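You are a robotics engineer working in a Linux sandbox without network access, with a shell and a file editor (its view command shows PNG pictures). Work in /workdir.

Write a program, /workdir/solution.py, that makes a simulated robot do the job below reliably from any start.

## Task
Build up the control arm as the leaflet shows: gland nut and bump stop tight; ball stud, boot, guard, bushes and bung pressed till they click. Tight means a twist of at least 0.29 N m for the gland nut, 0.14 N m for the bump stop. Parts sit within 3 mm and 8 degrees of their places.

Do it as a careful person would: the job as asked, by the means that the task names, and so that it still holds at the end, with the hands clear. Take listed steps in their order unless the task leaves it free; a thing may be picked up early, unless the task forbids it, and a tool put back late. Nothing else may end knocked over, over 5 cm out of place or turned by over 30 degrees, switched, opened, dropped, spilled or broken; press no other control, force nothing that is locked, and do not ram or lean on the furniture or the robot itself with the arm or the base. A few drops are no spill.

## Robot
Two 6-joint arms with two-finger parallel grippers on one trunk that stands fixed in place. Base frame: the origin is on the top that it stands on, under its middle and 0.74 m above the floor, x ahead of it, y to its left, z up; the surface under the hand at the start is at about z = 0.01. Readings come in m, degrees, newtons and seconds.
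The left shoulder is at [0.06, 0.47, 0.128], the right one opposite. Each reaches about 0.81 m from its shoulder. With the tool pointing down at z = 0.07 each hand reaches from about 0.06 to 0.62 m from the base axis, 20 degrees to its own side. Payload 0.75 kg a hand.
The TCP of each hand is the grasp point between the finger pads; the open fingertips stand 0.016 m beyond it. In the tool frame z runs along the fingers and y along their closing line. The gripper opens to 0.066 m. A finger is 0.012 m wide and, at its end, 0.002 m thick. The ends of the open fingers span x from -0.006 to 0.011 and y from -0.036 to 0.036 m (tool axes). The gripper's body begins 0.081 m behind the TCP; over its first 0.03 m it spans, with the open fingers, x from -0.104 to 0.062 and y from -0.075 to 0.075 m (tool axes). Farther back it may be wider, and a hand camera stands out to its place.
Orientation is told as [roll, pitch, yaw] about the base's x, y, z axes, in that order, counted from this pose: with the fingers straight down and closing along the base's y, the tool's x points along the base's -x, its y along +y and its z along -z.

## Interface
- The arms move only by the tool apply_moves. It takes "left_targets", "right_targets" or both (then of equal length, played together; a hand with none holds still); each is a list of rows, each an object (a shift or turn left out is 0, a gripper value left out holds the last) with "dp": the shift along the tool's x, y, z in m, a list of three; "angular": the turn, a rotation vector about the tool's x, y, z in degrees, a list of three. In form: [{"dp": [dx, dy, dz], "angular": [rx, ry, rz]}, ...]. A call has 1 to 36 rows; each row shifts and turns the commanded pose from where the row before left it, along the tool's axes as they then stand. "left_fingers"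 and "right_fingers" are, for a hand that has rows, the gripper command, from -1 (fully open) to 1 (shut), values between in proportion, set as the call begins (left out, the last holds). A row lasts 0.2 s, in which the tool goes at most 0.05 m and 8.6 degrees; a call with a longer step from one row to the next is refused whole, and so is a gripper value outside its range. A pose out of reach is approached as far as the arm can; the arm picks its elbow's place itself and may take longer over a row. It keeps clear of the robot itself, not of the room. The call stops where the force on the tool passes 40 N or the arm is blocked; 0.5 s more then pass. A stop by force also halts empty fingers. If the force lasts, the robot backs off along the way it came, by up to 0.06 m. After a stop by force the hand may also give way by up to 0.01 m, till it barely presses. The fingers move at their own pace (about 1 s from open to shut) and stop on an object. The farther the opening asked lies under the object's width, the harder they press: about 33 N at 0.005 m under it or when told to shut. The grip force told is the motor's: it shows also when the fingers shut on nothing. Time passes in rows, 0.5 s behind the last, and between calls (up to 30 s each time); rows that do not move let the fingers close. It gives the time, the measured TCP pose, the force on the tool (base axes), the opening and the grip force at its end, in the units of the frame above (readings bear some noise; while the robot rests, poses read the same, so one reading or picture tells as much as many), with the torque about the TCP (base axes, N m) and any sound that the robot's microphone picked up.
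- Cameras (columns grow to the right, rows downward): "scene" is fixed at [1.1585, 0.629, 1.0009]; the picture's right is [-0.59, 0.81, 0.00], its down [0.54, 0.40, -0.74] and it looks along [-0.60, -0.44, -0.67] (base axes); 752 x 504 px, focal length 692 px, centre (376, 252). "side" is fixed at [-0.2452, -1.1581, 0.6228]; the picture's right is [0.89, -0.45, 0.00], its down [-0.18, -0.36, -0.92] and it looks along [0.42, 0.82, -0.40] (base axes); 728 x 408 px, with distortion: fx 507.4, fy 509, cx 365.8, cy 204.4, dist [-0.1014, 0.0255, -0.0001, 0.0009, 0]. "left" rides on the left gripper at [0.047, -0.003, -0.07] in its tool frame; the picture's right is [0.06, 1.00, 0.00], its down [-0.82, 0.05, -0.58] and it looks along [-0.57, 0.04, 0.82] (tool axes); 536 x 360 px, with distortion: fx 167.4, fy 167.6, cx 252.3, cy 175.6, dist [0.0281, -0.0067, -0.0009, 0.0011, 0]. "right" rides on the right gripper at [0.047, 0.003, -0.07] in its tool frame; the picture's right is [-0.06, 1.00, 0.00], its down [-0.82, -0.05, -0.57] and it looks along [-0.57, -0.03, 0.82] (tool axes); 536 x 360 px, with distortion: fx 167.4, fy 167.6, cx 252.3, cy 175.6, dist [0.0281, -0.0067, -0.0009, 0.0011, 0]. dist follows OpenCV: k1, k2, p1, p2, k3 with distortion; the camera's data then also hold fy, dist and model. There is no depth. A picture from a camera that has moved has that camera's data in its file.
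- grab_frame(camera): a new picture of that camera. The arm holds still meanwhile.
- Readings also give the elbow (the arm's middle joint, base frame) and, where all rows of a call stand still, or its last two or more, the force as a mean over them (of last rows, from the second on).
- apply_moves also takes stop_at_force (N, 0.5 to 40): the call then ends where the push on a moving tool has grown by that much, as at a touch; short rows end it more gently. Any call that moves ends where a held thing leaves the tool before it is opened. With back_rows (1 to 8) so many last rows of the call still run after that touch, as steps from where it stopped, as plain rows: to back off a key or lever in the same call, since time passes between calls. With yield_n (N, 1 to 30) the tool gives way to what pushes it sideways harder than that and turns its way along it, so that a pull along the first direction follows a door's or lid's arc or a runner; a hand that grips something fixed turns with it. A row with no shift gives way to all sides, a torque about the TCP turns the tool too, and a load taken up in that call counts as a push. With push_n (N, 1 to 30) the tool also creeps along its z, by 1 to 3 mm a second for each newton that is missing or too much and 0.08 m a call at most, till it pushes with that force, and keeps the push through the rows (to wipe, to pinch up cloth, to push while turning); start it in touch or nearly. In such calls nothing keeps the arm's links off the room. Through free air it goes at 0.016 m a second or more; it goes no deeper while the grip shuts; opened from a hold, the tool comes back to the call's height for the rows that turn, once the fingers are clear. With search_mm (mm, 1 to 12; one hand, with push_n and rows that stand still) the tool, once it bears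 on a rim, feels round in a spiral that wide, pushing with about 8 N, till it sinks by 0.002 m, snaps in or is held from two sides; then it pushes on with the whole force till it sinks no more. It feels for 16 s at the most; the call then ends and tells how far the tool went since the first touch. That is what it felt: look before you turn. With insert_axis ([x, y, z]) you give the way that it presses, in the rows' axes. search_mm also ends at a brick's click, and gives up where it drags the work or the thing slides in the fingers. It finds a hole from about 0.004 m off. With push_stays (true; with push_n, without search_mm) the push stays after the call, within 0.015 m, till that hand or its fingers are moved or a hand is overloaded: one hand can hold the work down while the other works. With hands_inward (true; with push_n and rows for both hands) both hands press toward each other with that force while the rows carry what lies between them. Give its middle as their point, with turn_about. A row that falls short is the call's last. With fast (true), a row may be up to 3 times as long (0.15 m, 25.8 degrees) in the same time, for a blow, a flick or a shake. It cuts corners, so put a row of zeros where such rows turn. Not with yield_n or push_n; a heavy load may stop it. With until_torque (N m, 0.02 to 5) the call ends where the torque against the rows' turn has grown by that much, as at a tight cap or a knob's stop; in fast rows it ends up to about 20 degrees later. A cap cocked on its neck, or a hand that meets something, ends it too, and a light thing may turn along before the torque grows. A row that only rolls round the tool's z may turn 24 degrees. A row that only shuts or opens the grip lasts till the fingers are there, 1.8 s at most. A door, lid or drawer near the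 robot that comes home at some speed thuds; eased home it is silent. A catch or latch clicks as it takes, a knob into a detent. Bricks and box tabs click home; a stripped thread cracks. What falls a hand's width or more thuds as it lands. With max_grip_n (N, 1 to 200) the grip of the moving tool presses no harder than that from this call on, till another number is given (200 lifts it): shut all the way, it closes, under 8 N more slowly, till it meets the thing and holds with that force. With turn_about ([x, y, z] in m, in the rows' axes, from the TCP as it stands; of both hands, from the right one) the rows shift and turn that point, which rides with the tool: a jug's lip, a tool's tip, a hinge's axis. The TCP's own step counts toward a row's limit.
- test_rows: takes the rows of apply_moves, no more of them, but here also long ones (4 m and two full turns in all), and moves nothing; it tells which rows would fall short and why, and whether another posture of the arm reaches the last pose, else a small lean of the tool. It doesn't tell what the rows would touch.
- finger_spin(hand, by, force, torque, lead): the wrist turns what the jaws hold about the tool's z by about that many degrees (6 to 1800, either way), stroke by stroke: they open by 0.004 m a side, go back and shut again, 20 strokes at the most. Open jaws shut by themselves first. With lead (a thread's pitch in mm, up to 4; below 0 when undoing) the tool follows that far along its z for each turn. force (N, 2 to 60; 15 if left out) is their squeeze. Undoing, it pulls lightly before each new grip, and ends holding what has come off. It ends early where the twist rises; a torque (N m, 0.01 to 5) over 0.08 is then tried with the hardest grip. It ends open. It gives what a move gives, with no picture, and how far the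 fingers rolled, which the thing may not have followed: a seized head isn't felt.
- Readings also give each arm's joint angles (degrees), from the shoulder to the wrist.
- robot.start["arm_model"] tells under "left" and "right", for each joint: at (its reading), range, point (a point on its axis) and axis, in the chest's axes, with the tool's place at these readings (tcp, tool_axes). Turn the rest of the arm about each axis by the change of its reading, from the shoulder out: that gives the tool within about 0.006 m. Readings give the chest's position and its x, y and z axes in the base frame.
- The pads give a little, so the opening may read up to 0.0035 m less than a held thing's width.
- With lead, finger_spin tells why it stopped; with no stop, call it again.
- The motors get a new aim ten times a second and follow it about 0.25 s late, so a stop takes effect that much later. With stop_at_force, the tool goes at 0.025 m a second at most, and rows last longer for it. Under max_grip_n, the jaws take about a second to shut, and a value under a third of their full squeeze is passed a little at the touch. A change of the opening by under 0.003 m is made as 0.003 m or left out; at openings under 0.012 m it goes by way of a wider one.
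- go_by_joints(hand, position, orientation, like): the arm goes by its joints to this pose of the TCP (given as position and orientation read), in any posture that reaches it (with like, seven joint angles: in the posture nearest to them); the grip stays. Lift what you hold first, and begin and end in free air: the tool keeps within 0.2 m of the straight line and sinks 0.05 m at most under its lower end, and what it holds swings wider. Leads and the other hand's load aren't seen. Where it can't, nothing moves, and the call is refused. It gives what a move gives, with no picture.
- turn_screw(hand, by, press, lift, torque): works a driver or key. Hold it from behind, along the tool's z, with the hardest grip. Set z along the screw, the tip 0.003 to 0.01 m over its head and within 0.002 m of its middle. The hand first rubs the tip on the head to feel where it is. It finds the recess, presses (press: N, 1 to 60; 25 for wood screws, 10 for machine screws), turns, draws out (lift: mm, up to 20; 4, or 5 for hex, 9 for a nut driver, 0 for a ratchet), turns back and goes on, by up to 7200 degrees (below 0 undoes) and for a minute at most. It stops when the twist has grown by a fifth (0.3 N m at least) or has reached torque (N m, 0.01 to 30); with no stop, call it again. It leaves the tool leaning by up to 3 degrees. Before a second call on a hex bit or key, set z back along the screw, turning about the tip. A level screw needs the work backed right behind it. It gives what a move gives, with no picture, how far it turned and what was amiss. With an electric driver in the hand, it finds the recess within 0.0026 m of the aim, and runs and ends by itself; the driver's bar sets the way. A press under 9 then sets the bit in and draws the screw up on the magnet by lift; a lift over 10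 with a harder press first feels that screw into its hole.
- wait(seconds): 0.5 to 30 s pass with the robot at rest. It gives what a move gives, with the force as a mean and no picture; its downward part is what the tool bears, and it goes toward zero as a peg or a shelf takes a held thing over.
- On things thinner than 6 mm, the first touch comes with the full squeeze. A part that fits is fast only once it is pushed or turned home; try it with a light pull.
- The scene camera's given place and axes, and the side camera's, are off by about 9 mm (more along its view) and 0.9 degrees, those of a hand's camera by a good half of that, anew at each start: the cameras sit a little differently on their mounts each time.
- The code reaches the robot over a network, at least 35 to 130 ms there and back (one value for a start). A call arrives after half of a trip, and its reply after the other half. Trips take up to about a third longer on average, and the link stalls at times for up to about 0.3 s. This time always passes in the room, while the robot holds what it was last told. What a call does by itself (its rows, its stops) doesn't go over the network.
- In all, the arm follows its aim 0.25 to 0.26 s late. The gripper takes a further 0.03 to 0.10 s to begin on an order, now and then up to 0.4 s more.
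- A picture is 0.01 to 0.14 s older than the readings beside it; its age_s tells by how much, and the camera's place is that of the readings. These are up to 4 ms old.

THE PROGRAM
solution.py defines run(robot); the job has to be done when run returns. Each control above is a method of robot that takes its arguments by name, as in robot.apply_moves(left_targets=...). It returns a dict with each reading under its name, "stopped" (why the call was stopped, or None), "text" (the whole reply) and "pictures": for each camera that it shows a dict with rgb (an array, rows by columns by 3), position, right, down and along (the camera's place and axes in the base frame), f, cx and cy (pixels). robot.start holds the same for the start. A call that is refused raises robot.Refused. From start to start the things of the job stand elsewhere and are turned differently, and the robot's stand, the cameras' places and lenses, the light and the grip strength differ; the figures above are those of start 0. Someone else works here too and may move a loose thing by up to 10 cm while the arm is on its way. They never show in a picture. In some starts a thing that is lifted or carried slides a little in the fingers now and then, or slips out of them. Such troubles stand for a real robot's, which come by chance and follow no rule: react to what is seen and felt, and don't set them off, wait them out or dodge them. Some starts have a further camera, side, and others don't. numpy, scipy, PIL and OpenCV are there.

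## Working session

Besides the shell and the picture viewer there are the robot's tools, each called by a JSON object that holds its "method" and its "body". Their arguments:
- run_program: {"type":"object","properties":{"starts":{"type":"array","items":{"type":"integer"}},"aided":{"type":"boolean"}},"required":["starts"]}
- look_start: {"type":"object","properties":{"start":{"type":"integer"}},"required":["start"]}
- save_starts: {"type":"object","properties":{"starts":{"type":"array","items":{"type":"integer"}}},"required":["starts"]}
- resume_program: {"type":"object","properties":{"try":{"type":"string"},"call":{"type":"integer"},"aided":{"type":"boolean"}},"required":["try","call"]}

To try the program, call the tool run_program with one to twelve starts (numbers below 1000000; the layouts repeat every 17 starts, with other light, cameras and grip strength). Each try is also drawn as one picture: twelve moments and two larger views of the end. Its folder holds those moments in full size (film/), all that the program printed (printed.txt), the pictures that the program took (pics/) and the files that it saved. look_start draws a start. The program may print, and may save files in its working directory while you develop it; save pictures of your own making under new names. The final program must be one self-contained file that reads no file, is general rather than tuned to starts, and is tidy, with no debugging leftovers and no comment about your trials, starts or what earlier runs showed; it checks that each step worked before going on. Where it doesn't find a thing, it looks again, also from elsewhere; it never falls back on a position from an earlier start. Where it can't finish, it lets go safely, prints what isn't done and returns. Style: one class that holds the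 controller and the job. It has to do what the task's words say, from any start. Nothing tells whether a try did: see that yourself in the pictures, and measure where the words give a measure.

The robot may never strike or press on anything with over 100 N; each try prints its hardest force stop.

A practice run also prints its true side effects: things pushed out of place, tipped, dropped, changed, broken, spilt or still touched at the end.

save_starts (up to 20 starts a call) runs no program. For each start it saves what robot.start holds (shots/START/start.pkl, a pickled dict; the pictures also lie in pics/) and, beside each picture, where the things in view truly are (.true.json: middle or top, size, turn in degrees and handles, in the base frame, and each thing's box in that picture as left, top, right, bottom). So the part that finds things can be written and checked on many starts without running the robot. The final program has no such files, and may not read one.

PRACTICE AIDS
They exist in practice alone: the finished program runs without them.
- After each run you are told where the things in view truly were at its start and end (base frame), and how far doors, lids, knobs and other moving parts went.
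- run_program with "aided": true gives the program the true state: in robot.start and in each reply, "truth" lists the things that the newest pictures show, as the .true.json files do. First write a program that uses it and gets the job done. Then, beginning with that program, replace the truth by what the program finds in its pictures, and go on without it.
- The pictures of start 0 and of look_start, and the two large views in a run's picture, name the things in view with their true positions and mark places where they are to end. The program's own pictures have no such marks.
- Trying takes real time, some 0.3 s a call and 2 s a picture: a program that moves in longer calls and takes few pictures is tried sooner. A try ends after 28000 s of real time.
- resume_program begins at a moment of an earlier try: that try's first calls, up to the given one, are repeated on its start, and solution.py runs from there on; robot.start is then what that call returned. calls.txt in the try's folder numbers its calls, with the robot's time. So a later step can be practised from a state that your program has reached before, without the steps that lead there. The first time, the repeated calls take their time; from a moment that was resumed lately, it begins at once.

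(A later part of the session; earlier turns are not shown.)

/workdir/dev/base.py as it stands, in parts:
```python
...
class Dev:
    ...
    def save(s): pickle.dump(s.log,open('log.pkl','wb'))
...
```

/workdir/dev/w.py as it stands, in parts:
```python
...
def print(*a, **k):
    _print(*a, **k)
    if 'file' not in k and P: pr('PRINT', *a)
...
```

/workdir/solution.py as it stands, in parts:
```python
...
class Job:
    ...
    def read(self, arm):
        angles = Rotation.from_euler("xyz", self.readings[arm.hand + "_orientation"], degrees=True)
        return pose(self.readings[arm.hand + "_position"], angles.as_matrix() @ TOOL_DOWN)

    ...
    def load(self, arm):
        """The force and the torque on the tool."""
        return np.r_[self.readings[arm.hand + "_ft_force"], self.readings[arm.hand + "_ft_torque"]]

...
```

{"method": "run_program", "body": {"starts": [51,52,53,54,55,56,57,58,59,60]}}

```text
start 51: the program ran to its end; ended at 923 s after 647 calls; force stops 0; side effects: none; picture: runs/045_start51/film.png
truly, at the start (base frame, m): ball cup middle [0.239, 0.285, 0.009], turned 42.0 degrees; bearing ring middle [0.302, 0.24, 0.005], turned -110.0 degrees; bush sleeve middle [0.369, -0.367, 0.024], turned -130.0 degrees; bush sleeve middle [0.27, -0.398, 0.024], turned 164.0 degrees; ball stud middle [0.627, 0.263, 0.047], turned 116.0 degrees; gland nut middle [0.555, 0.162, 0.009], turned 138.0 degrees; joint boot middle [0.552, 0.426, 0.012], turned -136.0 degrees; stud guard middle [0.453, 0.298, 0.033], turned 168.0 degrees; small arm bush middle [0.123, -0.222, 0.022], turned 38.0 degrees; large arm bush middle [0.434, -0.456, 0.022], turned -137.0 degrees; bump stop middle [0.215, -0.48, 0.02], turned 30.0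 degrees; drain bung middle [0.328, -0.486, 0.01], turned -18.0 degrees; leaflet middle [0.663, -0.132, 0.133], turned -95.0 degrees
truly, at the end (base frame, m): ball cup middle [0.335, 0.05, 0.046], turned 23.0 degrees; bearing ring middle [0.335, 0.05, 0.059], turned -123.0 degrees; bush sleeve middle [0.435, -0.255, 0.046], turned -117.0 degrees; bush sleeve middle [0.31, -0.185, 0.046], turned -168.0 degrees; ball stud middle [0.335, 0.05, 0.089], turned 72.0 degrees; gland nut middle [0.335, 0.05, 0.065], turned 100.0 degrees; joint boot middle [0.335, 0.05, 0.081], turned 164.0 degrees; stud guard middle [0.335, 0.05, 0.104], turned 136.0 degrees; small arm bush middle [0.31, -0.185, 0.045], turned 1.0 degrees; large arm bush middle [0.435, -0.255, 0.045], turned -107.0 degrees; bump stop middle [0.333, -0.045, 0.074], turned 99.0 degrees; drain bung middle [0.387, -0.175, 0.063], turned 30.0 degrees
The control arm is built up.

start 52: the program ran to its end; ended at 1149 s after 810 calls; force stops 0; side effects: none; picture: runs/045_start52/film.png
truly, at the start (base frame, m): ball cup middle [0.483, 0.424, 0.009], turned 147.0 degrees; bearing ring middle [0.273, 0.297, 0.005], turned -122.0 degrees; bush sleeve middle [0.473, -0.327, 0.024], turned -149.0 degrees; bush sleeve middle [0.489, -0.209, 0.024], turned 117.0 degrees; ball stud middle [0.167, 0.244, 0.047], turned -28.0 degrees; gland nut middle [0.533, 0.187, 0.009], turned -165.0 degrees; joint boot middle [0.603, 0.294, 0.012], turned -129.0 degrees; stud guard middle [0.431, 0.559, 0.033], turned 97.0 degrees; small arm bush middle [0.218, -0.293, 0.022], turned -95.0 degrees; large arm bush middle [0.303, -0.386, 0.022], turned 133.0 degrees; bump stop middle [0.401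, -0.377, 0.02], turned -155.0 degrees; drain bung middle [0.543, -0.179, 0.01], turned 45.0 degrees; leaflet middle [0.692, -0.015, 0.133], turned -94.0 degrees
truly, at the end (base frame, m): ball cup middle [0.336, 0.15, 0.046], turned 112.0 degrees; bearing ring middle [0.335, 0.15, 0.059], turned -122.0 degrees; bush sleeve middle [0.31, -0.085, 0.046], turned -119.0 degrees; bush sleeve middle [0.435, -0.155, 0.046], turned -170.0 degrees; ball stud middle [0.335, 0.15, 0.089], turned 2.0 degrees; gland nut middle [0.335, 0.15, 0.065], turned 156.0 degrees; joint boot middle [0.335, 0.15, 0.081], turned -147.0 degrees; stud guard middle [0.335, 0.15, 0.104], turned 34.0 degrees; small arm bush middle [0.31, -0.085, 0.045], turned -88.0 degrees; large arm bush middle [0.435, -0.155, 0.045], turned 149.0 degrees; bump stop middle [0.333, 0.055, 0.074], turned -58.0 degrees; drain bung middle [0.387, -0.075, 0.064], turned 73.0 degrees; parts bin middle [0.715, -0.53, 0.063], turned -88.0 degrees
joint boot: it is no longer there; trying again
small arm bush: it slipped out of the fingers; trying again
bush sleeve: it caught on the way into its seat; trying again
The control arm is built up.

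start 53: the program ran to its end; ended at 954 s after 670 calls; force stops 0; side effects: none; picture: runs/045_start53/film.png
truly, at the start (base frame, m): ball cup middle [0.372, 0.42, 0.009], turned 157.0 degrees; bearing ring middle [0.172, 0.128, 0.005], turned 135.0 degrees; bush sleeve middle [0.491, -0.113, 0.024], turned -93.0 degrees; bush sleeve middle [0.336, -0.355, 0.024], turned 171.0 degrees; ball stud middle [0.295, 0.323, 0.047], turned -147.0 degrees; gland nut middle [0.51, 0.198, 0.009], turned -176.0 degrees; joint boot middle [0.149, 0.347, 0.012], turned -148.0 degrees; stud guard middle [0.222, 0.411, 0.033], turned 79.0 degrees; small arm bush middle [0.507, -0.04, 0.022], turned 33.0 degrees; large arm bush middle [0.095, -0.242, 0.022], turned -102.0 degrees; bump stop middle [0.371, -0.213, 0.02], turned -133.0 degrees; drain bung middle [0.296, -0.468, 0.01], turned 171.0 degrees; leaflet middle [0.676, 0.011, 0.133], turned -89.0 degrees
truly, at the end (base frame, m): ball cup middle [0.285, 0.199, 0.046], turned 113.0 degrees; bearing ring middle [0.285, 0.2, 0.059], turned 104.0 degrees; bush sleeve middle [0.385, -0.105, 0.046], turned -79.0 degrees; bush sleeve middle [0.26, -0.035, 0.046], turned -157.0 degrees; ball stud middle [0.285, 0.199, 0.089], turned -161.0 degrees; gland nut middle [0.285, 0.2, 0.065], turned 175.0 degrees; stud guard middle [0.285, 0.199, 0.104], turned 54.0 degrees; small arm bush middle [0.26, -0.035, 0.045], turned 46.0 degrees; large arm bush middle [0.385, -0.105, 0.045], turned -131.0 degrees; bump stop middle [0.283, 0.105, 0.074], turned -53.0 degrees; drain bung middle [0.337, -0.025, 0.063], turned -131.0 degrees; parts bin middle [0.665, -0.48, 0.063], turned -88.0 degrees
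gland nut: it slipped out of the fingers; trying again
The control arm is built up.

start 54: the program ran to its end; ended at 867 s after 633 calls; force stops 0; side effects: none; picture: runs/045_start54/film.png
truly, at the start (base frame, m): ball cup middle [0.257, 0.202, 0.009], turned 91.0 degrees; bearing ring middle [0.471, 0.003, 0.005], turned 88.0 degrees; bush sleeve middle [0.305, -0.403, 0.024], turned -5.0 degrees; bush sleeve middle [0.336, -0.322, 0.024], turned -42.0 degrees; ball stud middle [0.423, 0.482, 0.047], turned -20.0 degrees; gland nut middle [0.557, 0.296, 0.009], turned -60.0 degrees; joint boot middle [0.461, 0.367, 0.012], turned 131.0 degrees; stud guard middle [0.314, 0.317, 0.033], turned 80.0 degrees; small arm bush middle [0.413, -0.334, 0.022], turned 97.0 degrees; large arm bush middle [0.457, -0.475, 0.022], turned 3.0 degrees; bump stop middle [0.087, -0.175, 0.02], turned 162.0 degrees; drain bung middle [0.491, -0.178, 0.01], turned 94.0 degrees; leaflet middle [0.659, -0.052, 0.133], turned -94.0 degrees
truly, at the end (base frame, m): ball cup middle [0.285, 0.1, 0.046], turned 92.0 degrees; bearing ring middle [0.285, 0.1, 0.059], turned 149.0 degrees; bush sleeve middle [0.26, -0.135, 0.046], turned 52.0 degrees; bush sleeve middle [0.385, -0.205, 0.046], turned -45.0 degrees; gland nut middle [0.285, 0.1, 0.065], turned -117.0 degrees; joint boot middle [0.285, 0.1, 0.081], turned 85.0 degrees; stud guard middle [0.285, 0.1, 0.104], turned 48.0 degrees; small arm bush middle [0.26, -0.135, 0.045], turned 142.0 degrees; large arm bush middle [0.385, -0.205, 0.045], turned 18.0 degrees; bump stop middle [0.283, 0.005, 0.074], turned 151.0 degrees; drain bung middle [0.337, -0.125, 0.063], turned 94.0 degrees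; parts bin middle [0.665, -0.58, 0.063], turned -88.0 degrees
bush sleeve: it caught on the way into its seat; trying again
The control arm is built up.

start 55: the program ran to its end; ended at 975 s after 687 calls; force stops 0; side effects: none; picture: runs/045_start55/film.png
truly, at the start (base frame, m): ball cup middle [0.22, -0.101, 0.009], turned 178.0 degrees; bearing ring middle [0.362, 0.35, 0.005], turned 15.0 degrees; bush sleeve middle [0.381, -0.348, 0.024], turned 20.0 degrees; bush sleeve middle [0.466, -0.379, 0.024], turned -103.0 degrees; ball stud middle [0.517, 0.194, 0.047], turned -86.0 degrees; gland nut middle [0.457, 0.464, 0.009], turned -125.0 degrees; joint boot middle [0.372, 0.441, 0.012], turned -179.0 degrees; stud guard middle [0.579, 0.309, 0.033], turned 170.0 degrees; small arm bush middle [0.172, -0.263, 0.022], turned 96.0 degrees; large arm bush middle [0.525, -0.07, 0.022], turned -175.0 degrees; bump stop middle [0.406, -0.27, 0.02], turned 86.0 degrees; drain bung middle [0.37, -0.535, 0.01], turned 103.0 degrees; leaflet middle [0.69, 0.029, 0.133], turned -84.0 degrees
truly, at the end (base frame, m): ball cup middle [0.336, 0.15, 0.046], turned 178.0 degrees; bearing ring middle [0.336, 0.149, 0.059], turned -1.0 degrees; bush sleeve middle [0.435, -0.155, 0.046], turned 52.0 degrees; bush sleeve middle [0.31, -0.085, 0.046], turned -63.0 degrees; ball stud middle [0.336, 0.15, 0.089], turned -114.0 degrees; gland nut middle [0.335, 0.15, 0.065], turned 178.0 degrees; joint boot middle [0.335, 0.15, 0.081], turned 136.0 degrees; stud guard middle [0.336, 0.15, 0.104], turned 109.0 degrees; small arm bush middle [0.31, -0.085, 0.045], turned 96.0 degrees; large arm bush middle [0.435, -0.155, 0.045], turned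 -176.0 degrees; bump stop middle [0.333, 0.055, 0.074], turned 166.0 degrees; drain bung middle [0.387, -0.075, 0.063], turned 163.0 degrees; parts bin middle [0.715, -0.53, 0.063], turned -88.0 degrees
The control arm is built up.

start 56: the program ran to its end; ended at 853 s after 646 calls; force stops 0; side effects: none; picture: runs/045_start56/film.png
truly, at the start (base frame, m): ball cup middle [0.094, 0.07, 0.009], turned 2.0 degrees; bearing ring middle [0.536, 0.432, 0.005], turned -60.0 degrees; bush sleeve middle [0.464, -0.189, 0.024], turned -145.0 degrees; bush sleeve middle [0.403, -0.332, 0.024], turned 101.0 degrees; ball stud middle [0.238, 0.317, 0.047], turned -36.0 degrees; gland nut middle [0.255, 0.395, 0.009], turned -20.0 degrees; joint boot middle [0.461, 0.349, 0.012], turned 39.0 degrees; stud guard middle [0.294, 0.602, 0.033], turned -129.0 degrees; small arm bush middle [0.16, -0.258, 0.022], turned -37.0 degrees; large arm bush middle [0.365, -0.224, 0.022], turned 125.0 degrees; bump stop middle [0.242, -0.365, 0.02], turned 66.0 degrees; drain bung middle [0.143, -0.134, 0.01], turned 149.0 degrees; leaflet middle [0.606, 0.04, 0.133], turned -88.0 degrees
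truly, at the end (base frame, m): ball cup middle [0.285, 0.2, 0.046], turned -46.0 degrees; bearing ring middle [0.285, 0.2, 0.059], turned -104.0 degrees; bush sleeve middle [0.385, -0.105, 0.046], turned -114.0 degrees; bush sleeve middle [0.26, -0.035, 0.046], turned 152.0 degrees; ball stud middle [0.285, 0.2, 0.089], turned -33.0 degrees; gland nut middle [0.285, 0.2, 0.065], turned -58.0 degrees; joint boot middle [0.285, 0.2, 0.081], turned 7.0 degrees; stud guard middle [0.285, 0.2, 0.104], turned 154.0 degrees; small arm bush middle [0.26, -0.035, 0.045], turned -38.0 degrees; large arm bush middle [0.385, -0.105, 0.045], turned 141.0 degrees; bump stop middle [0.283, 0.105, 0.074], turned 162.0 degrees; drain bung middle [0.337, -0.025, 0.063], turned 136.0 degrees; parts bin middle [0.665, -0.48, 0.063], turned -88.0 degrees
The control arm is built up.

start 57: the program ran to its end; ended at 869 s after 626 calls; force stops 0; side effects: none; picture: runs/045_start57/film.png
truly, at the start (base frame, m): ball cup middle [0.284, 0.389, 0.009], turned -54.0 degrees; bearing ring middle [0.106, 0.239, 0.005], turned 148.0 degrees; bush sleeve middle [0.12, -0.335, 0.024], turned -77.0 degrees; bush sleeve middle [0.424, -0.419, 0.024], turned -36.0 degrees; ball stud middle [0.424, -0.033, 0.047], turned -84.0 degrees; gland nut middle [0.364, 0.307, 0.009], turned -66.0 degrees; joint boot middle [0.089, 0.034, 0.012], turned -149.0 degrees; stud guard middle [0.443, 0.125, 0.033], turned -141.0 degrees; small arm bush middle [0.436, -0.312, 0.022], turned 92.0 degrees; large arm bush middle [0.442, -0.14, 0.022], turned -140.0 degrees; bump stop middle [0.352, -0.419, 0.02], turned 140.0 degrees; drain bung middle [0.205, -0.416, 0.01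], turned 139.0 degrees; leaflet middle [0.623, -0.041, 0.133], turned -92.0 degrees
truly, at the end (base frame, m): ball cup middle [0.235, 0.05, 0.046], turned -93.0 degrees; bearing ring middle [0.235, 0.05, 0.059], turned 162.0 degrees; bush sleeve middle [0.21, -0.185, 0.046], turned -80.0 degrees; bush sleeve middle [0.335, -0.255, 0.046], turned -7.0 degrees; ball stud middle [0.235, 0.05, 0.089], turned -58.0 degrees; gland nut middle [0.235, 0.05, 0.065], turned -108.0 degrees; joint boot middle [0.235, 0.05, 0.081], turned 165.0 degrees; stud guard middle [0.235, 0.05, 0.104], turned -161.0 degrees; small arm bush middle [0.21, -0.185, 0.045], turned 106.0 degrees; large arm bush middle [0.335, -0.255, 0.045], turned -141.0 degrees; bump stop middle [0.233, -0.045, 0.074], turned -142.0 degrees; drain bung middle [0.287, -0.175, 0.063], turned 170.0 degrees; parts bin middle [0.615, -0.63, 0.063], turned -88.0 degrees
small arm bush: it is no longer there; trying again
The control arm is built up.

start 58: the program ran to its end; ended at 925 s after 702 calls; force stops 0; side effects: none; picture: runs/045_start58/film.png
truly, at the start (base frame, m): ball cup middle [0.351, 0.234, 0.009], turned -49.0 degrees; bearing ring middle [0.48, 0.266, 0.005], turned 152.0 degrees; bush sleeve middle [0.392, -0.509, 0.024], turned 43.0 degrees; bush sleeve middle [0.527, -0.212, 0.024], turned -37.0 degrees; ball stud middle [0.555, 0.22, 0.047], turned -49.0 degrees; gland nut middle [0.485, 0.463, 0.009], turned 168.0 degrees; joint boot middle [0.535, 0.047, 0.012], turned 55.0 degrees; stud guard middle [0.244, 0.439, 0.033], turned -40.0 degrees; small arm bush middle [0.357, -0.312, 0.022], turned -36.0 degrees; large arm bush middle [0.496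, -0.37, 0.022], turned -120.0 degrees; bump stop middle [0.407, -0.415, 0.02], turned -49.0 degrees; drain bung middle [0.257, -0.243, 0.01], turned 90.0 degrees
truly, at the end (base frame, m): bearing ring middle [0.335, 0.15, 0.059], turned 137.0 degrees; bush sleeve middle [0.31, -0.085, 0.046], turned 113.0 degrees; bush sleeve middle [0.435, -0.155, 0.046], turned -38.0 degrees; ball stud middle [0.335, 0.15, 0.089], turned -59.0 degrees; gland nut middle [0.335, 0.15, 0.065], turned 116.0 degrees; joint boot middle [0.335, 0.15, 0.081], turned 56.0 degrees; stud guard middle [0.335, 0.15, 0.104], turned -65.0 degrees; small arm bush middle [0.31, -0.085, 0.045], turned -6.0 degrees; large arm bush middle [0.435, -0.155, 0.045], turned -105.0 degrees; bump stop middle [0.333, 0.055, 0.074], turned 57.0 degrees; drain bung middle [0.387, -0.075, 0.063], turned 76.0 degrees; parts bin middle [0.715, -0.53, 0.063], turned -88.0 degrees
The control arm is built up.

start 59: the program ran to its end; ended at 879 s after 631 calls; force stops 0; side effects: none; picture: runs/045_start59/film.png
truly, at the start (base frame, m): ball cup middle [0.319, 0.26, 0.009], turned 32.0 degrees; bearing ring middle [0.405, 0.265, 0.005], turned 97.0 degrees; bush sleeve middle [0.213, -0.302, 0.024], turned -48.0 degrees; bush sleeve middle [0.474, -0.403, 0.024], turned -101.0 degrees; ball stud middle [0.365, 0.342, 0.047], turned -95.0 degrees; gland nut middle [0.178, 0.246, 0.009], turned 92.0 degrees; joint boot middle [0.632, 0.386, 0.012], turned 59.0 degrees; stud guard middle [0.488, 0.345, 0.033], turned -13.0 degrees; small arm bush middle [0.615, -0.498, 0.022], turned -57.0 degrees; large arm bush middle [0.333, -0.465, 0.022], turned 126.0 degrees;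 bump stop middle [0.293, -0.541, 0.02], turned 78.0 degrees; drain bung middle [0.239, -0.369, 0.01], turned -178.0 degrees; leaflet middle [0.685, -0.165, 0.133], turned -96.0 degrees
truly, at the end (base frame, m): ball cup middle [0.335, 0.05, 0.046], turned 16.0 degrees; bearing ring middle [0.335, 0.05, 0.059], turned 67.0 degrees; bush sleeve middle [0.31, -0.185, 0.046], turned -48.0 degrees; bush sleeve middle [0.435, -0.255, 0.046], turned -86.0 degrees; ball stud middle [0.335, 0.05, 0.089], turned -129.0 degrees; gland nut middle [0.335, 0.05, 0.065], turned 81.0 degrees; joint boot middle [0.335, 0.05, 0.081], turned 15.0 degrees; stud guard middle [0.335, 0.05, 0.104], turned -57.0 degrees; small arm bush middle [0.31, -0.185, 0.045], turned 33.0 degrees; large arm bush middle [0.435, -0.255, 0.045], turned 156.0 degrees; bump stop middle [0.333, -0.045, 0.074], turned 169.0 degrees; drain bung middle [0.387, -0.175, 0.063], turned -163.0 degrees
ball cup: it is no longer there; trying again
The control arm is built up.

start 60: the program ran to its end; ended at 1127 s after 766 calls; force stops 0; side effects: none; picture: runs/045_start60/film.png
truly, at the start (base frame, m): ball cup middle [0.539, 0.141, 0.009], turned 38.0 degrees; bearing ring middle [0.613, 0.476, 0.005], turned -13.0 degrees; bush sleeve middle [0.376, -0.325, 0.024], turned -156.0 degrees; bush sleeve middle [0.543, -0.02, 0.024], turned 80.0 degrees; ball stud middle [0.314, 0.367, 0.047], turned 6.0 degrees; gland nut middle [0.474, 0.44, 0.009], turned -72.0 degrees; joint boot middle [0.394, 0.315, 0.012], turned 151.0 degrees; stud guard middle [0.204, 0.22, 0.033], turned -120.0 degrees; small arm bush middle [0.154, -0.098, 0.022], turned 105.0 degrees;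 large arm bush middle [0.384, -0.183, 0.022], turned -63.0 degrees; bump stop middle [0.499, -0.334, 0.02], turned 99.0 degrees; drain bung middle [0.176, -0.358, 0.01], turned 175.0 degrees; leaflet middle [0.697, 0.101, 0.133], turned -86.0 degrees
truly, at the end (base frame, m): ball cup middle [0.336, 0.25, 0.046], turned 43.0 degrees; bearing ring middle [0.335, 0.25, 0.059], turned -42.0 degrees; bush sleeve middle [0.31, 0.015, 0.046], turned -136.0 degrees; bush sleeve middle [0.435, -0.055, 0.046], turned 62.0 degrees; ball stud middle [0.336, 0.25, 0.089], turned -12.0 degrees; gland nut middle [0.335, 0.25, 0.065], turned -109.0 degrees; joint boot middle [0.335, 0.25, 0.081], turned -148.0 degrees; stud guard middle [0.336, 0.25, 0.104], turned -106.0 degrees; small arm bush middle [0.31, 0.015, 0.045], turned 90.0 degrees; large arm bush middle [0.435, -0.055, 0.045], turned -61.0 degrees; bump stop middle [0.333, 0.155, 0.074], turned 178.0 degrees; drain bung middle [0.387, 0.025, 0.063], turned -179.0 degrees; parts bin middle [0.715, -0.43, 0.063], turned -88.0 degrees
large arm bush: it caught on the way into its seat; trying again
drain bung: it didn't go home; trying again
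The control arm is built up.
```

```bash
cd /workdir; ls -la solution.py; ls -d runs/045*; ls runs/045_start60; python3 -c "import ast;t=ast.parse(open('solution.py').read());print([ (type(n).__name__,getattr(n,'name','')) for n in t.body if hasattr(n,'name')])"; grep -n "open(\|truth\|imwrite\|pickle" solution.py | head; for d in runs/045_start*/; do echo "== $d"; tail -n 15 $d/printed.txt; done
```

```text
-rw-r--r-- 1 agent agent 90734 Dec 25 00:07 solution.py
runs/045_start51
runs/045_start52
runs/045_start53
runs/045_start54
runs/045_start55
runs/045_start56
runs/045_start57
runs/045_start58
runs/045_start59
runs/045_start60
calls.txt
film
film.png
pics
printed.txt
solution.py
[('FunctionDef', 'turn'), ('FunctionDef', 'turn_vector'), ('FunctionDef', 'pose'), ('FunctionDef', 'inverse'), ('FunctionDef', 'nudge'), ('FunctionDef', 'twist_of'), ('FunctionDef', 'on_table'), ('FunctionDef', 'shifted'), ('FunctionDef', 'level_poses'), ('FunctionDef', 'carry'), ('FunctionDef', 'raised'), ('FunctionDef', 'adjoint'), ('FunctionDef', 'spread'), ('FunctionDef', 'unit'), ('FunctionDef', 'arm_chain'), ('FunctionDef', 'jacobian'), ('FunctionDef', 'wrist_offset'), ('FunctionDef', 'arm_joints'), ('FunctionDef', 'true_pose'), ('FunctionDef', 'read_pose'), ('FunctionDef', 'robust_fit'), ('FunctionDef', 'make_view'), ('FunctionDef', 'pixels'), ('FunctionDef', 'pixel_index'), ('FunctionDef', 'in_sight'), ('FunctionDef', 'sample'), ('FunctionDef', 'cover'), ('FunctionDef', 'project_edges'), ('FunctionDef', 'find_edges'), ('FunctionDef', 'fit_outline'), ('FunctionDef', 'slope_maps'), ('FunctionDef', 'rate_places'), ('FunctionDef', 'grid'), ('FunctionDef', 'best_places'), ('FunctionDef', 'edge_rows'), ('FunctionDef', 'line_edges'), ('FunctionDef', 'spokes'), ('FunctionDef', 'rounded'), ('FunctionDef',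 'post_edges'), ('FunctionDef', 'slab_edges'), ('FunctionDef', 'hides'), ('FunctionDef', 'solids_outline'), ('FunctionDef', 'turned_outline'), ('FunctionDef', 'squashed_outline'), ('FunctionDef', 'post'), ('FunctionDef', 'slab'), ('FunctionDef', 'corners_of'), ('FunctionDef', 'circles'), ('FunctionDef', 'both_fingers'), ('FunctionDef', 'finger_outline'), ('FunctionDef', 'turned'), ('FunctionDef', 'step_of'), ('FunctionDef', 'tints'), ('FunctionDef', 'shows'), ('FunctionDef', 'covered'), ('FunctionDef', 'bare'), ('FunctionDef', 'tint_match'), ('FunctionDef', 'thing_at'), ('FunctionDef', 'attitudes'), ('FunctionDef', 'apart'), ('FunctionDef', 'likeliest'), ('FunctionDef', 'level'), ('FunctionDef', 'looks_of'), ('FunctionDef', 'fit_part'), ('FunctionDef', 'examine'), ('FunctionDef', 'study'), ('FunctionDef', 'find_things'), ('FunctionDef', 'find_furniture'), ('FunctionDef', 'tool_pose'), ('FunctionDef', 'grasp_of'), ('FunctionDef', 'between'), ('FunctionDef', 'swing_between'), ('FunctionDef', 'within'), ('FunctionDef', 'strain'), ('FunctionDef', 'hand_points'), ('FunctionDef', 'gap_to'), ('FunctionDef', 'gap_to_leaflet'), ('FunctionDef', 'crowding'), ('FunctionDef', 'grazing'), ('FunctionDef', 'landing'), ('FunctionDef', 'station_pose'), ('FunctionDef', 'row_of'), ('FunctionDef', 'whitener'), ('ClassDef', 'Job'), ('FunctionDef', 'run')]
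== runs/045_start51/
The control arm is built up.
== runs/045_start52/
joint boot: it is no longer there; trying again
small arm bush: it slipped out of the fingers; trying again
bush sleeve: it caught on the way into its seat; trying again
The control arm is built up.
== runs/045_start53/
gland nut: it slipped out of the fingers; trying again
The control arm is built up.
== runs/045_start54/
bush sleeve: it caught on the way into its seat; trying again
The control arm is built up.
== runs/045_start55/
The control arm is built up.
== runs/045_start56/
The control arm is built up.
== runs/045_start57/
small arm bush: it is no longer there; trying again
The control arm is built up.
== runs/045_start58/
The control arm is built up.
== runs/045_start59/
ball cup: it is no longer there; trying again
The control arm is built up.
== runs/045_start60/
large arm bush: it caught on the way into its seat; trying again
drain bung: it didn't go home; trying again
The control arm is built up.
```

View /workdir/runs/045_start60/film.png

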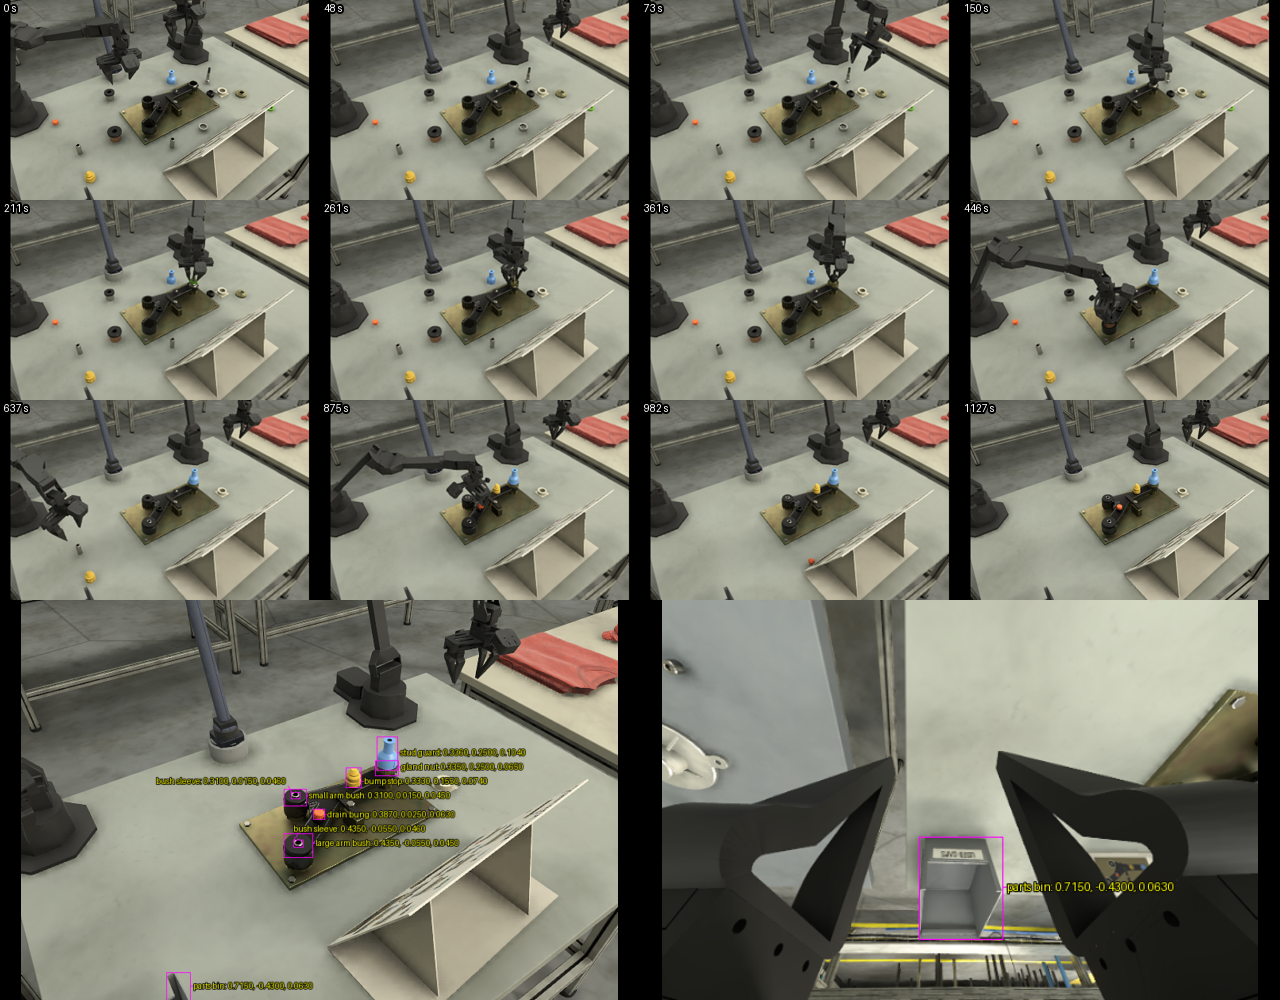

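```bash
cd /workdir; for d in runs/045_start*/; do cmp solution.py $d/solution.py && echo same; done
```

```text
same
same
same
same
same
same
same
same
same
same
```

```bash
cd /workdir; ls runs/045_start60/film; wc -l runs/045_start60/calls.txt; python3 - <<'E'
import re
for l in open('runs/045_start60/calls.txt').read().splitlines()[-175:]:
    print(l[:165])
E
```

```text
00_0s.png
01_48s.png
02_73s.png
03_150s.png
04_211s.png
05_261s.png
06_361s.png
07_446s.png
08_637s.png
09_875s.png
10_982s.png
11_1127s.png
766 runs/045_start60/calls.txt
592 793.3 s apply_moves
593 794.2 s apply_moves
594 795.0 s apply_moves
595 797.9 s apply_moves
596 798.7 s apply_moves
597 800.0 s apply_moves
598 800.8 s apply_moves
599 803.9 s apply_moves
600 804.9 s apply_moves
601 805.6 s apply_moves
602 806.4 s apply_moves
603 807.1 s apply_moves
604 807.9 s apply_moves
605 808.6 s apply_moves
606 809.6 s apply_moves
607 810.7 s apply_moves
608 811.9 s apply_moves
609 813.2 s apply_moves
610 813.9 s apply_moves
611 814.9 s apply_moves
612 816.0 s apply_moves
613 817.0 s apply_moves
614 817.7 s apply_moves
615 818.7 s apply_moves
616 819.6 s apply_moves
617 820.6 s apply_moves
618 821.5 s apply_moves
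619 822.3 s apply_moves
620 828.4 s apply_moves
621 831.2 s apply_moves
622 831.2 s grab_frame
623 832.6 s apply_moves
624 832.6 s grab_frame
625 833.8 s apply_moves
626 834.8 s apply_moves
627 835.7 s apply_moves
628 836.5 s apply_moves
629 837.7 s apply_moves
630 838.5 s apply_moves
631 839.6 s apply_moves
632 839.7 s grab_frame
633 845.0 s apply_moves
634 846.9 s apply_moves
635 847.0 s grab_frame
636 848.0 s apply_moves
637 849.8 s apply_moves
638 851.5 s apply_moves
639 868.2 s apply_moves
640 869.2 s apply_moves
641 870.1 s apply_moves
642 871.1 s apply_moves
643 872.0 s apply_moves
644 873.0 s apply_moves
645 874.1 s apply_moves
646 875.1 s apply_moves
647 876.4 s apply_moves
648 877.1 s apply_moves
649 878.1 s apply_moves
650 879.0 s apply_moves
651 880.0 s apply_moves
652 880.9 s apply_moves
653 881.9 s apply_moves
654 882.8 s apply_moves
655 884.1 s apply_moves
656 884.8 s apply_moves
657 885.8 s apply_moves
658 886.9 s apply_moves
659 887.7 s apply_moves
660 889.0 s apply_moves
661 889.7 s apply_moves
662 890.7 s apply_moves
663 891.6 s apply_moves
664 892.4 s apply_moves
665 893.4 s apply_moves
666 894.2 s apply_moves
667 895.1 s apply_moves
668 896.3 s apply_moves
669 897.4 s apply_moves
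670 898.5 s apply_moves
671 899.7 s apply_moves
672 900.4 s apply_moves
673 901.2 s apply_moves
674 902.4 s apply_moves
675 903.2 s apply_moves
676 904.1 s apply_moves
677 905.1 s apply_moves
678 906.8 s apply_moves
679 912.7 s apply_moves
680 920.9 s apply_moves
681 921.0 s grab_frame
682 924.7 s apply_moves
683 924.7 s grab_frame
684 929.0 s apply_moves
685 929.0 s grab_frame
686 933.1 s apply_moves
687 933.1 s grab_frame
688 944.5 s apply_moves
689 946.0 s apply_moves
690 946.1 s grab_frame
691 949.5 s apply_moves
692 949.6 s grab_frame
693 953.0 s apply_moves
694 953.1 s grab_frame
695 956.5 s apply_moves
696 956.6 s grab_frame
697 982.3 s apply_moves
698 987.7 s apply_moves
699 987.7 s grab_frame
700 990.0 s apply_moves
701 990.0 s grab_frame
702 998.5 s apply_moves
703 999.7 s apply_moves
704 999.8 s grab_frame
705 1000.9 s apply_moves
706 1001.9 s apply_moves
707 1003.0 s apply_moves
708 1004.0 s apply_moves
709 1005.0 s apply_moves
710 1006.1 s apply_moves
711 1006.9 s apply_moves
712 1008.0 s apply_moves
713 1008.1 s grab_frame
714 1030.4 s apply_moves
715 1033.1 s apply_moves
716 1033.2 s grab_frame
717 1034.5 s apply_moves
718 1035.7 s apply_moves
719 1037.2 s apply_moves
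720 1038.8 s apply_moves
721 1040.0 s apply_moves
722 1040.9 s apply_moves
723 1042.7 s apply_moves
724 1043.6 s apply_moves
725 1044.6 s apply_moves
726 1045.7 s apply_moves
727 1046.9 s apply_moves
728 1052.5 s apply_moves
729 1052.5 s grab_frame
730 1056.2 s apply_moves
731 1056.2 s grab_frame
732 1060.3 s apply_moves
733 1060.3 s grab_frame
734 1064.0 s apply_moves
735 1064.1 s grab_frame
736 1076.5 s apply_moves
737 1077.6 s apply_moves
738 1077.7 s grab_frame
739 1078.7 s apply_moves
740 1079.6 s apply_moves
741 1080.8 s apply_moves
742 1081.7 s apply_moves
743 1082.9 s apply_moves
744 1083.6 s apply_moves
745 1084.8 s apply_moves
746 1084.8 s grab_frame
747 1088.0 s apply_moves
748 1090.0 s apply_moves
749 1090.0 s grab_frame
750 1091.1 s apply_moves
751 1092.1 s apply_moves
752 1092.8 s apply_moves
753 1094.6 s apply_moves
754 1096.3 s apply_moves
755 1111.3 s apply_moves
756 1112.3 s apply_moves
757 1113.3 s apply_moves
758 1114.2 s apply_moves
759 1115.2 s apply_moves
760 1116.1 s apply_moves
761 1117.3 s apply_moves
762 1118.2 s apply_moves
763 1119.0 s apply_moves
764 1119.9 s apply_moves
765 1121.5 s apply_moves
766 1126.8 s apply_moves
```

```bash
cd /workdir; sed -n 1,40p solution.py; grep -n -i "spare\|decoy\|stand\b\|holder\|nest\|didn't go home" solution.py | head -30; ls shots | head -30; python3 - <<'E'
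import json,glob
for f in sorted(glob.glob('shots/9/pics/*scene*.true.json')):
    d=json.load(open(f))
    for t in (d if isinstance(d,list) else d.get('things',d)):
        print(str(t)[:220])
E
```

```text
"""Builds up the control arm: ball joint, bushes, sleeves, bump stop and bung.

Every thing is found by fitting its outline to the edges in the hand cameras'
pictures. The clamped arm on its plate also serves as the gauge against which
each robot arm's joint errors are measured.
"""
import re
from contextlib import suppress
from functools import partial
from itertools import compress, product
from types import SimpleNamespace

import cv2
import numpy as np
from scipy.spatial.transform import Rotation

MM = 0.001
DEG = np.pi / 180
X_AXIS, Y_AXIS, Z_AXIS = np.eye(3)
HANDS = ("left", "right")


# ---------------------------------------------------------------- poses

def turn(vector):
    """The rotation matrix of a rotation vector."""
    return cv2.Rodrigues(np.asarray(vector, float))[0]


def turn_vector(rotation):
    return Rotation.from_matrix(rotation).as_rotvec()


def pose(position=(0, 0, 0), rotation=np.eye(3)):
    result = np.eye(4)
    result[:3, :3], result[:3, 3] = rotation, position
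    return result


def inverse(frame):
534:# The leaflet leans back on its stand; its axes start under its middle, with x behind it.
604:    "nest": turned([(21, 4), (21, 18)], [(21, 18, -1, 1), (14.5, 18, 1, 1)], 0, (18, 18), [(0, 0.5), *GREY], ()),
1074:        """How far points are from all that is known to stand on the table."""
1230:        names = [step.name for step in self.todo] + ["nest"]
1291:        """Those of the points on which no other kind of thing is surely known to stand."""
1701:                raise RuntimeError("it didn't go home")
0
1
10
11
12
13
14
15
16
2
3
4
5
6
7
8
9
{'name': 'ball cup', 'centre': [0.539, 0.141, 0.009], 'size': [0.036, 0.036, 0.017], 'yaw': 38.0, 'tilt': 0, 'foot_top_z': [0.0, 0.017], 'box': [452, 334, 476, 359]}
{'name': 'bearing ring', 'centre': [0.613, 0.476, 0.005], 'size': [0.036, 0.036, 0.009], 'yaw': -13.0, 'tilt': 0, 'foot_top_z': [0.0, 0.009], 'box': [636, 294, 660, 312]}
{'name': 'bush sleeve', 'centre': [0.376, -0.325, 0.024], 'size': [0.018, 0.018, 0.048], 'yaw': -156.0, 'tilt': 0, 'foot_top_z': [0.0, 0.048], 'box': [120, 372, 141, 403]}
{'name': 'bush sleeve', 'centre': [0.543, -0.02, 0.024], 'size': [0.018, 0.018, 0.048], 'yaw': 80.0, 'tilt': 0, 'foot_top_z': [0.0, 0.048], 'box': [371, 367, 384, 398]}
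{'name': 'ball stud', 'centre': [0.314, 0.367, 0.047], 'size': [0.028, 0.028, 0.093], 'yaw': 6.0, 'tilt': 0, 'foot_top_z': [0.0, 0.093], 'box': [480, 190, 496, 234]}
{'name': 'gland nut', 'centre': [0.474, 0.44, 0.009], 'size': [0.052, 0.052, 0.017], 'yaw': -72.0, 'tilt': 0, 'foot_top_z': [0.0, 0.017], 'box': [558, 252, 589, 275]}
{'name': 'joint boot', 'centre': [0.394, 0.315, 0.012], 'size': [0.039, 0.039, 0.023], 'yaw': 151.0, 'tilt': 0, 'foot_top_z': [0.0, 0.023], 'box': [481, 250, 503, 270]}
{'name': 'stud guard', 'centre': [0.204, 0.22, 0.033], 'size': [0.046, 0.046, 0.066], 'yaw': -120.0, 'tilt': 0, 'foot_top_z': [0.0, 0.066], 'box': [380, 193, 404, 232]}
{'name': 'small arm bush', 'centre': [0.155, -0.098, 0.022], 'size': [0.048, 0.048, 0.044], 'yaw': 105.0, 'tilt': 0, 'foot_top_z': [0.0, 0.045], 'box': [212, 235, 240, 269]}
{'name': 'large arm bush', 'centre': [0.384, -0.182, 0.022], 'size': [0.056, 0.056, 0.044], 'yaw': -63.0, 'tilt': 0, 'foot_top_z': [0.0, 0.045], 'box': [208, 331, 247, 375]}
{'name': 'bump stop', 'centre': [0.499, -0.334, 0.02], 'size': [0.034, 0.034, 0.04], 'yaw': 99.0, 'tilt': 0, 'foot_top_z': [0.0, 0.04], 'box': [137, 445, 166, 479]}
{'name': 'drain bung', 'centre': [0.176, -0.358, 0.01], 'size': [0.023, 0.023, 0.02], 'yaw': 175.0, 'tilt': 0, 'foot_top_z': [0.0, 0.02], 'box': [70, 308, 87, 323]}
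{'name': 'leaflet', 'centre': [0.697, 0.101, 0.133], 'size': [0.42, 0.193, 0.265], 'yaw': -86.0, 'tilt': 0, 'foot_top_z': [0.0, 0.265], 'box': [344, 252, 699, 504]}
```

```bash
cd /workdir; sed -n 1640,1900p solution.py; ls runs/045_start60/pics | tail -50 | tr '\n' ' '
```

```text
            finally:
                self.todo.pop(0)

    def take_back(self, arm, seat):
        """Takes a part that won't go home out of its seat."""
        step = self.step
        tips = max(step.ledge + MM, step.rest + step.grip)
        self.play(arm, [STILL], step.span)
        self.sink(arm, self.on_axis(arm, raised(seat, tips)))
        self.take(arm, raised(seat, tips - step.grip))

    def holds_well(self, arm):
        step, grasp = self.step, inverse(arm.held)
        return (-grasp[2, 2] > np.cos((step.lean + 6) * DEG) and self.seat_turn(arm, grasp)[0] < 250
                and abs(carry(grasp, FINGER[:4])[:, 2].min() + MM - step.grip) < 0.003 + 0.1 * step.grip)

    def fetch(self, afresh):
        """Gives an arm that holds the part so that it can be fitted; afresh asks for a new grip."""
        arm, fitting = next((arm for arm in self.arms if arm.held is not None), None), not afresh
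        for _ in range(7):
            if arm:
                if fitting and self.holds_well(arm):
                    return arm
                self.put_down(arm)
            thing, plan = self.approach()
            arm, fitting = plan.arm, plan.fitting
            self.pick(thing, plan)
        raise RuntimeError("no hand got a good hold on it")

    def back_off(self):
        """Takes the hands out of touch after a mishap."""
        for arm in self.arms:
            if arm.held is not None:
                self.relax(arm)
                self.lift(arm, max(self.step.top + 0.03 - (self.tool(arm) @ arm.held)[2, 3], 0.01))
                self.look_past(arm, 0.17)
            elif not arm.parked:
                with suppress(RuntimeError):
                    self.let_go(arm, self.opening(arm) + 0.01, 0.16)

    def do_step(self):
        """Fits the next part; after a mishap it goes on from wherever the part then is."""
        step, stage = self.step, "fetch"
        self.balked, self.lost = [], None
        for attempt in range(12):
            try:
                if attempt:
                    self.back_off()
                if stage == "finish":
                    seat = self.hover(arm)
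                else:
                    stage = "fetch"
                    arm = self.fetch(afresh=attempt % 3 == 2)
                    stage = "install"
                    seat = self.install(arm)
                    stage = "finish"
                if self.finish(arm, seat):
                    self.mend(arm)
                    return
                self.take_back(arm, seat)
                stage, self.lost = "fetch", seat[:3, 3]
                raise RuntimeError("it didn't go home")
            except RuntimeError as mishap:
                print(f"{step.name}: {mishap}; trying again")
                if (stage == "install" and arm.held is None and step.probe is not None
                        and apart(self.lost, carry(self.fixture, step.seat)) < 0.02):
                    stage = "finish"
        raise LookupError(f"the {step.name} couldn't be fitted")

    def withdraw(self):
        """Puts down what a hand still holds, and takes both hands clear."""
        for _ in range(3):
            try:
                self.back_off()
                for arm in self.arms:
                    if arm.held is not None:
                        self.put_down(arm)
                    self.park(arm)
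                return
            except (LookupError, RuntimeError) as mishap:
                print(f"The hands aren't clear yet, since {mishap}.")

    def build(self):
        """Does the leaflet's steps in their order, and tells what isn't done."""
        try:
            self.survey()
            while self.todo:
                self.do_step()
                self.todo.pop(0)
            print("The control arm is built up.")
        except (LookupError, RuntimeError) as failure:
            print(f"Stopped, since {failure}. Not done: {', '.join(step.name for step in self.todo)}.")
        self.withdraw()


def run(robot):
    Job(robot).build()
594_left.json 594_left.png 669_right.json 669_right.png 671_right.json 671_right.png 679_right.json 679_right.png 682_right.json 682_right.png 729_left.json 729_left.png 732_left.json 732_left.png 734_left.json 734_left.png 736_left.json 736_left.png 739_left.json 739_left.png 741_left.json 741_left.png 743_left.json 743_left.png 745_left.json 745_left.png 749_right.json 749_right.png 751_right.json 751_right.png 754_right.json 754_right.png 763_right.json 763_right.png 766_right.json 766_right.png 780_right.json 780_right.png 782_right.json 782_right.png 784_right.json 784_right.png 786_right.json 786_right.png 789_right.json 789_right.png 797_right.json 797_right.png 801_right.json 801_right.png 
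```

```bash
cd /workdir; python3 - <<'E'
from PIL import Image
d='runs/045_start60/'
fs=[d+'pics/679_right.png',d+'pics/682_right.png',d+'film/09_875s.png',d+'pics/729_left.png',d+'pics/732_left.png',d+'pics/741_left.png',d+'film/10_982s.png',d+'pics/754_right.png',d+'film/11_1127s.png']
W,H=620,416
m=Image.new('RGB',(3*W,3*H))
for i,f in enumerate(fs): m.paste(Image.open(f).convert('RGB').resize((W,H)),(i%3*W,i//3*H))
m.save('tmp/bung60_review.png')
E
grep -n "def finish" -A45 solution.py; grep -n "def take(" -A30 solution.py
```

```text
1618:    def finish(self, arm, seat):
1619-        """Makes fast a part that is in its seat, and lets go of it; tells whether it is home."""
1620-        step = self.step
1621-        for _ in range(2):
1622-            tight = not step.torque or self.screw(arm, seat)
1623-            self.let_go(arm, step.span, max(step.rim, step.home + step.kind.height) + 0.01)
1624-            down = step.push and self.clicks > 0 or self.probe(arm, seat)
1625-            if down and tight and (self.sounds[-1:] == ["snap"] or not step.push):
1626-                self.lift(arm, max(step.top + 0.02 - carry(self.tool(arm), FINGERTIP)[2], 0.005))
1627-                self.fitted.append(thing_at(step.name, raised(self.fixture @ pose(step.seat), step.home), 1))
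1628-                return True
1629-        return False
1630-
1631-    def mend(self, arm):
1632-        """Presses the nearest push fit again if one has popped and not clicked back."""
1633-        fits = [step for step in STEPS[:-len(self.todo)] if step.push and step.probe is not None]
1634-        if self.clicks < 0 and fits:
1635-            self.todo.insert(0, min(fits[::-1], key=lambda step: apart(step.seat, self.step.seat)))
1636-            try:
1637-                self.probe(arm, self.hover(arm))
1638-                if self.clicks < 0:
1639-                    print(f"The {self.step.name} may have come loose.")
1640-            finally:
1641-                self.todo.pop(0)
1642-
1643-    def take_back(self, arm, seat):
1644-        """Takes a part that won't go home out of its seat."""
1645-        step = self.step
1646-        tips = max(step.ledge + MM, step.rest + step.grip)
1647-        self.play(arm, [STILL], step.span)
1648-        self.sink(arm, self.on_axis(arm, raised(seat, tips)))
1649-        self.take(arm, raised(seat, tips - step.grip))
1650-
1651-    def holds_well(self, arm):
1652-        step, grasp = self.step, inverse(arm.held)
1653-        return (-grasp[2, 2] > np.cos((step.lean + 6) * DEG) and self.seat_turn(arm, grasp)[0] < 250
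1654-                and abs(carry(grasp, FINGER[:4])[:, 2].min() + MM - step.grip) < 0.003 + 0.1 * step.grip)
1655-
1656-    def fetch(self, afresh):
1657-        """Gives an arm that holds the part so that it can be fitted; afresh asks for a new grip."""
1658-        arm, fitting = next((arm for arm in self.arms if arm.held is not None), None), not afresh
1659-        for _ in range(7):
1660-            if arm:
1661-                if fitting and self.holds_well(arm):
1662-                    return arm
1663-                self.put_down(arm)
1421:    def take(self, arm, place):
1422-        """Shuts the fingers on the part at this place and lifts it; tells whether they met it."""
1423-        self.lift(arm, MM, opening=0, max_grip_n=12 if self.step.kind.soft else 200)
1424-        if not self.shut(arm):
1425-            return False
1426-        arm.held = inverse(self.tool(arm)) @ place
1427-        arm.held[1, 3] = 0
1428-        self.lift(arm, 0.04)
1429-        self.look_past(arm)
1430-        return True
1431-
1432-    def let_go(self, arm, opening, clearance):
1433-        """Opens the fingers and raises their tips to a height."""
1434-        self.relax(arm)
1435-        arm.held = None
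1436-        self.play(arm, [STILL], opening, max_grip_n=200)
1437-        self.lift(arm, max(clearance - carry(self.tool(arm), FINGERTIP)[2], 0) + 0.008)
1438-
1439-    def free_place(self, arm):
1440-        """A free place to put the held part on, from which a hand can take it on, and the tool's pose for that."""
1441-        step, grasp = self.step, inverse(arm.held)
1442-        tilt = landing(step, grasp)[1]
1443-        straight = grasp_of(step.grip, 0)
1444-        taker = min(self.arms, key=lambda other: self.seat_turn(other, straight)[0] + 5 * (other is not arm))
1445-        spots = grid(np.arange(0.08, 0.5, 0.01), np.arange(-0.55, 0.55, 0.01), [0])
1446-        room = self.gaps(spots) - step.kind.radius
1447-        ample = 0.05 if grasp[2, 2] < -0.85 else 0.09
1448-        merits = np.minimum(room, ample) / 0.01 - 3 * apart(spots, self.tool(arm)[:3, 3])
1449-        for other in (arm, taker if tilt < step.lean + 45 else arm):
1450-            merits -= (np.maximum(np.abs(apart(spots, other.shoulder) - 0.38) - 0.12, 0) / 0.03) ** 2
1451-        options = [(np.inf, None, None)]
```

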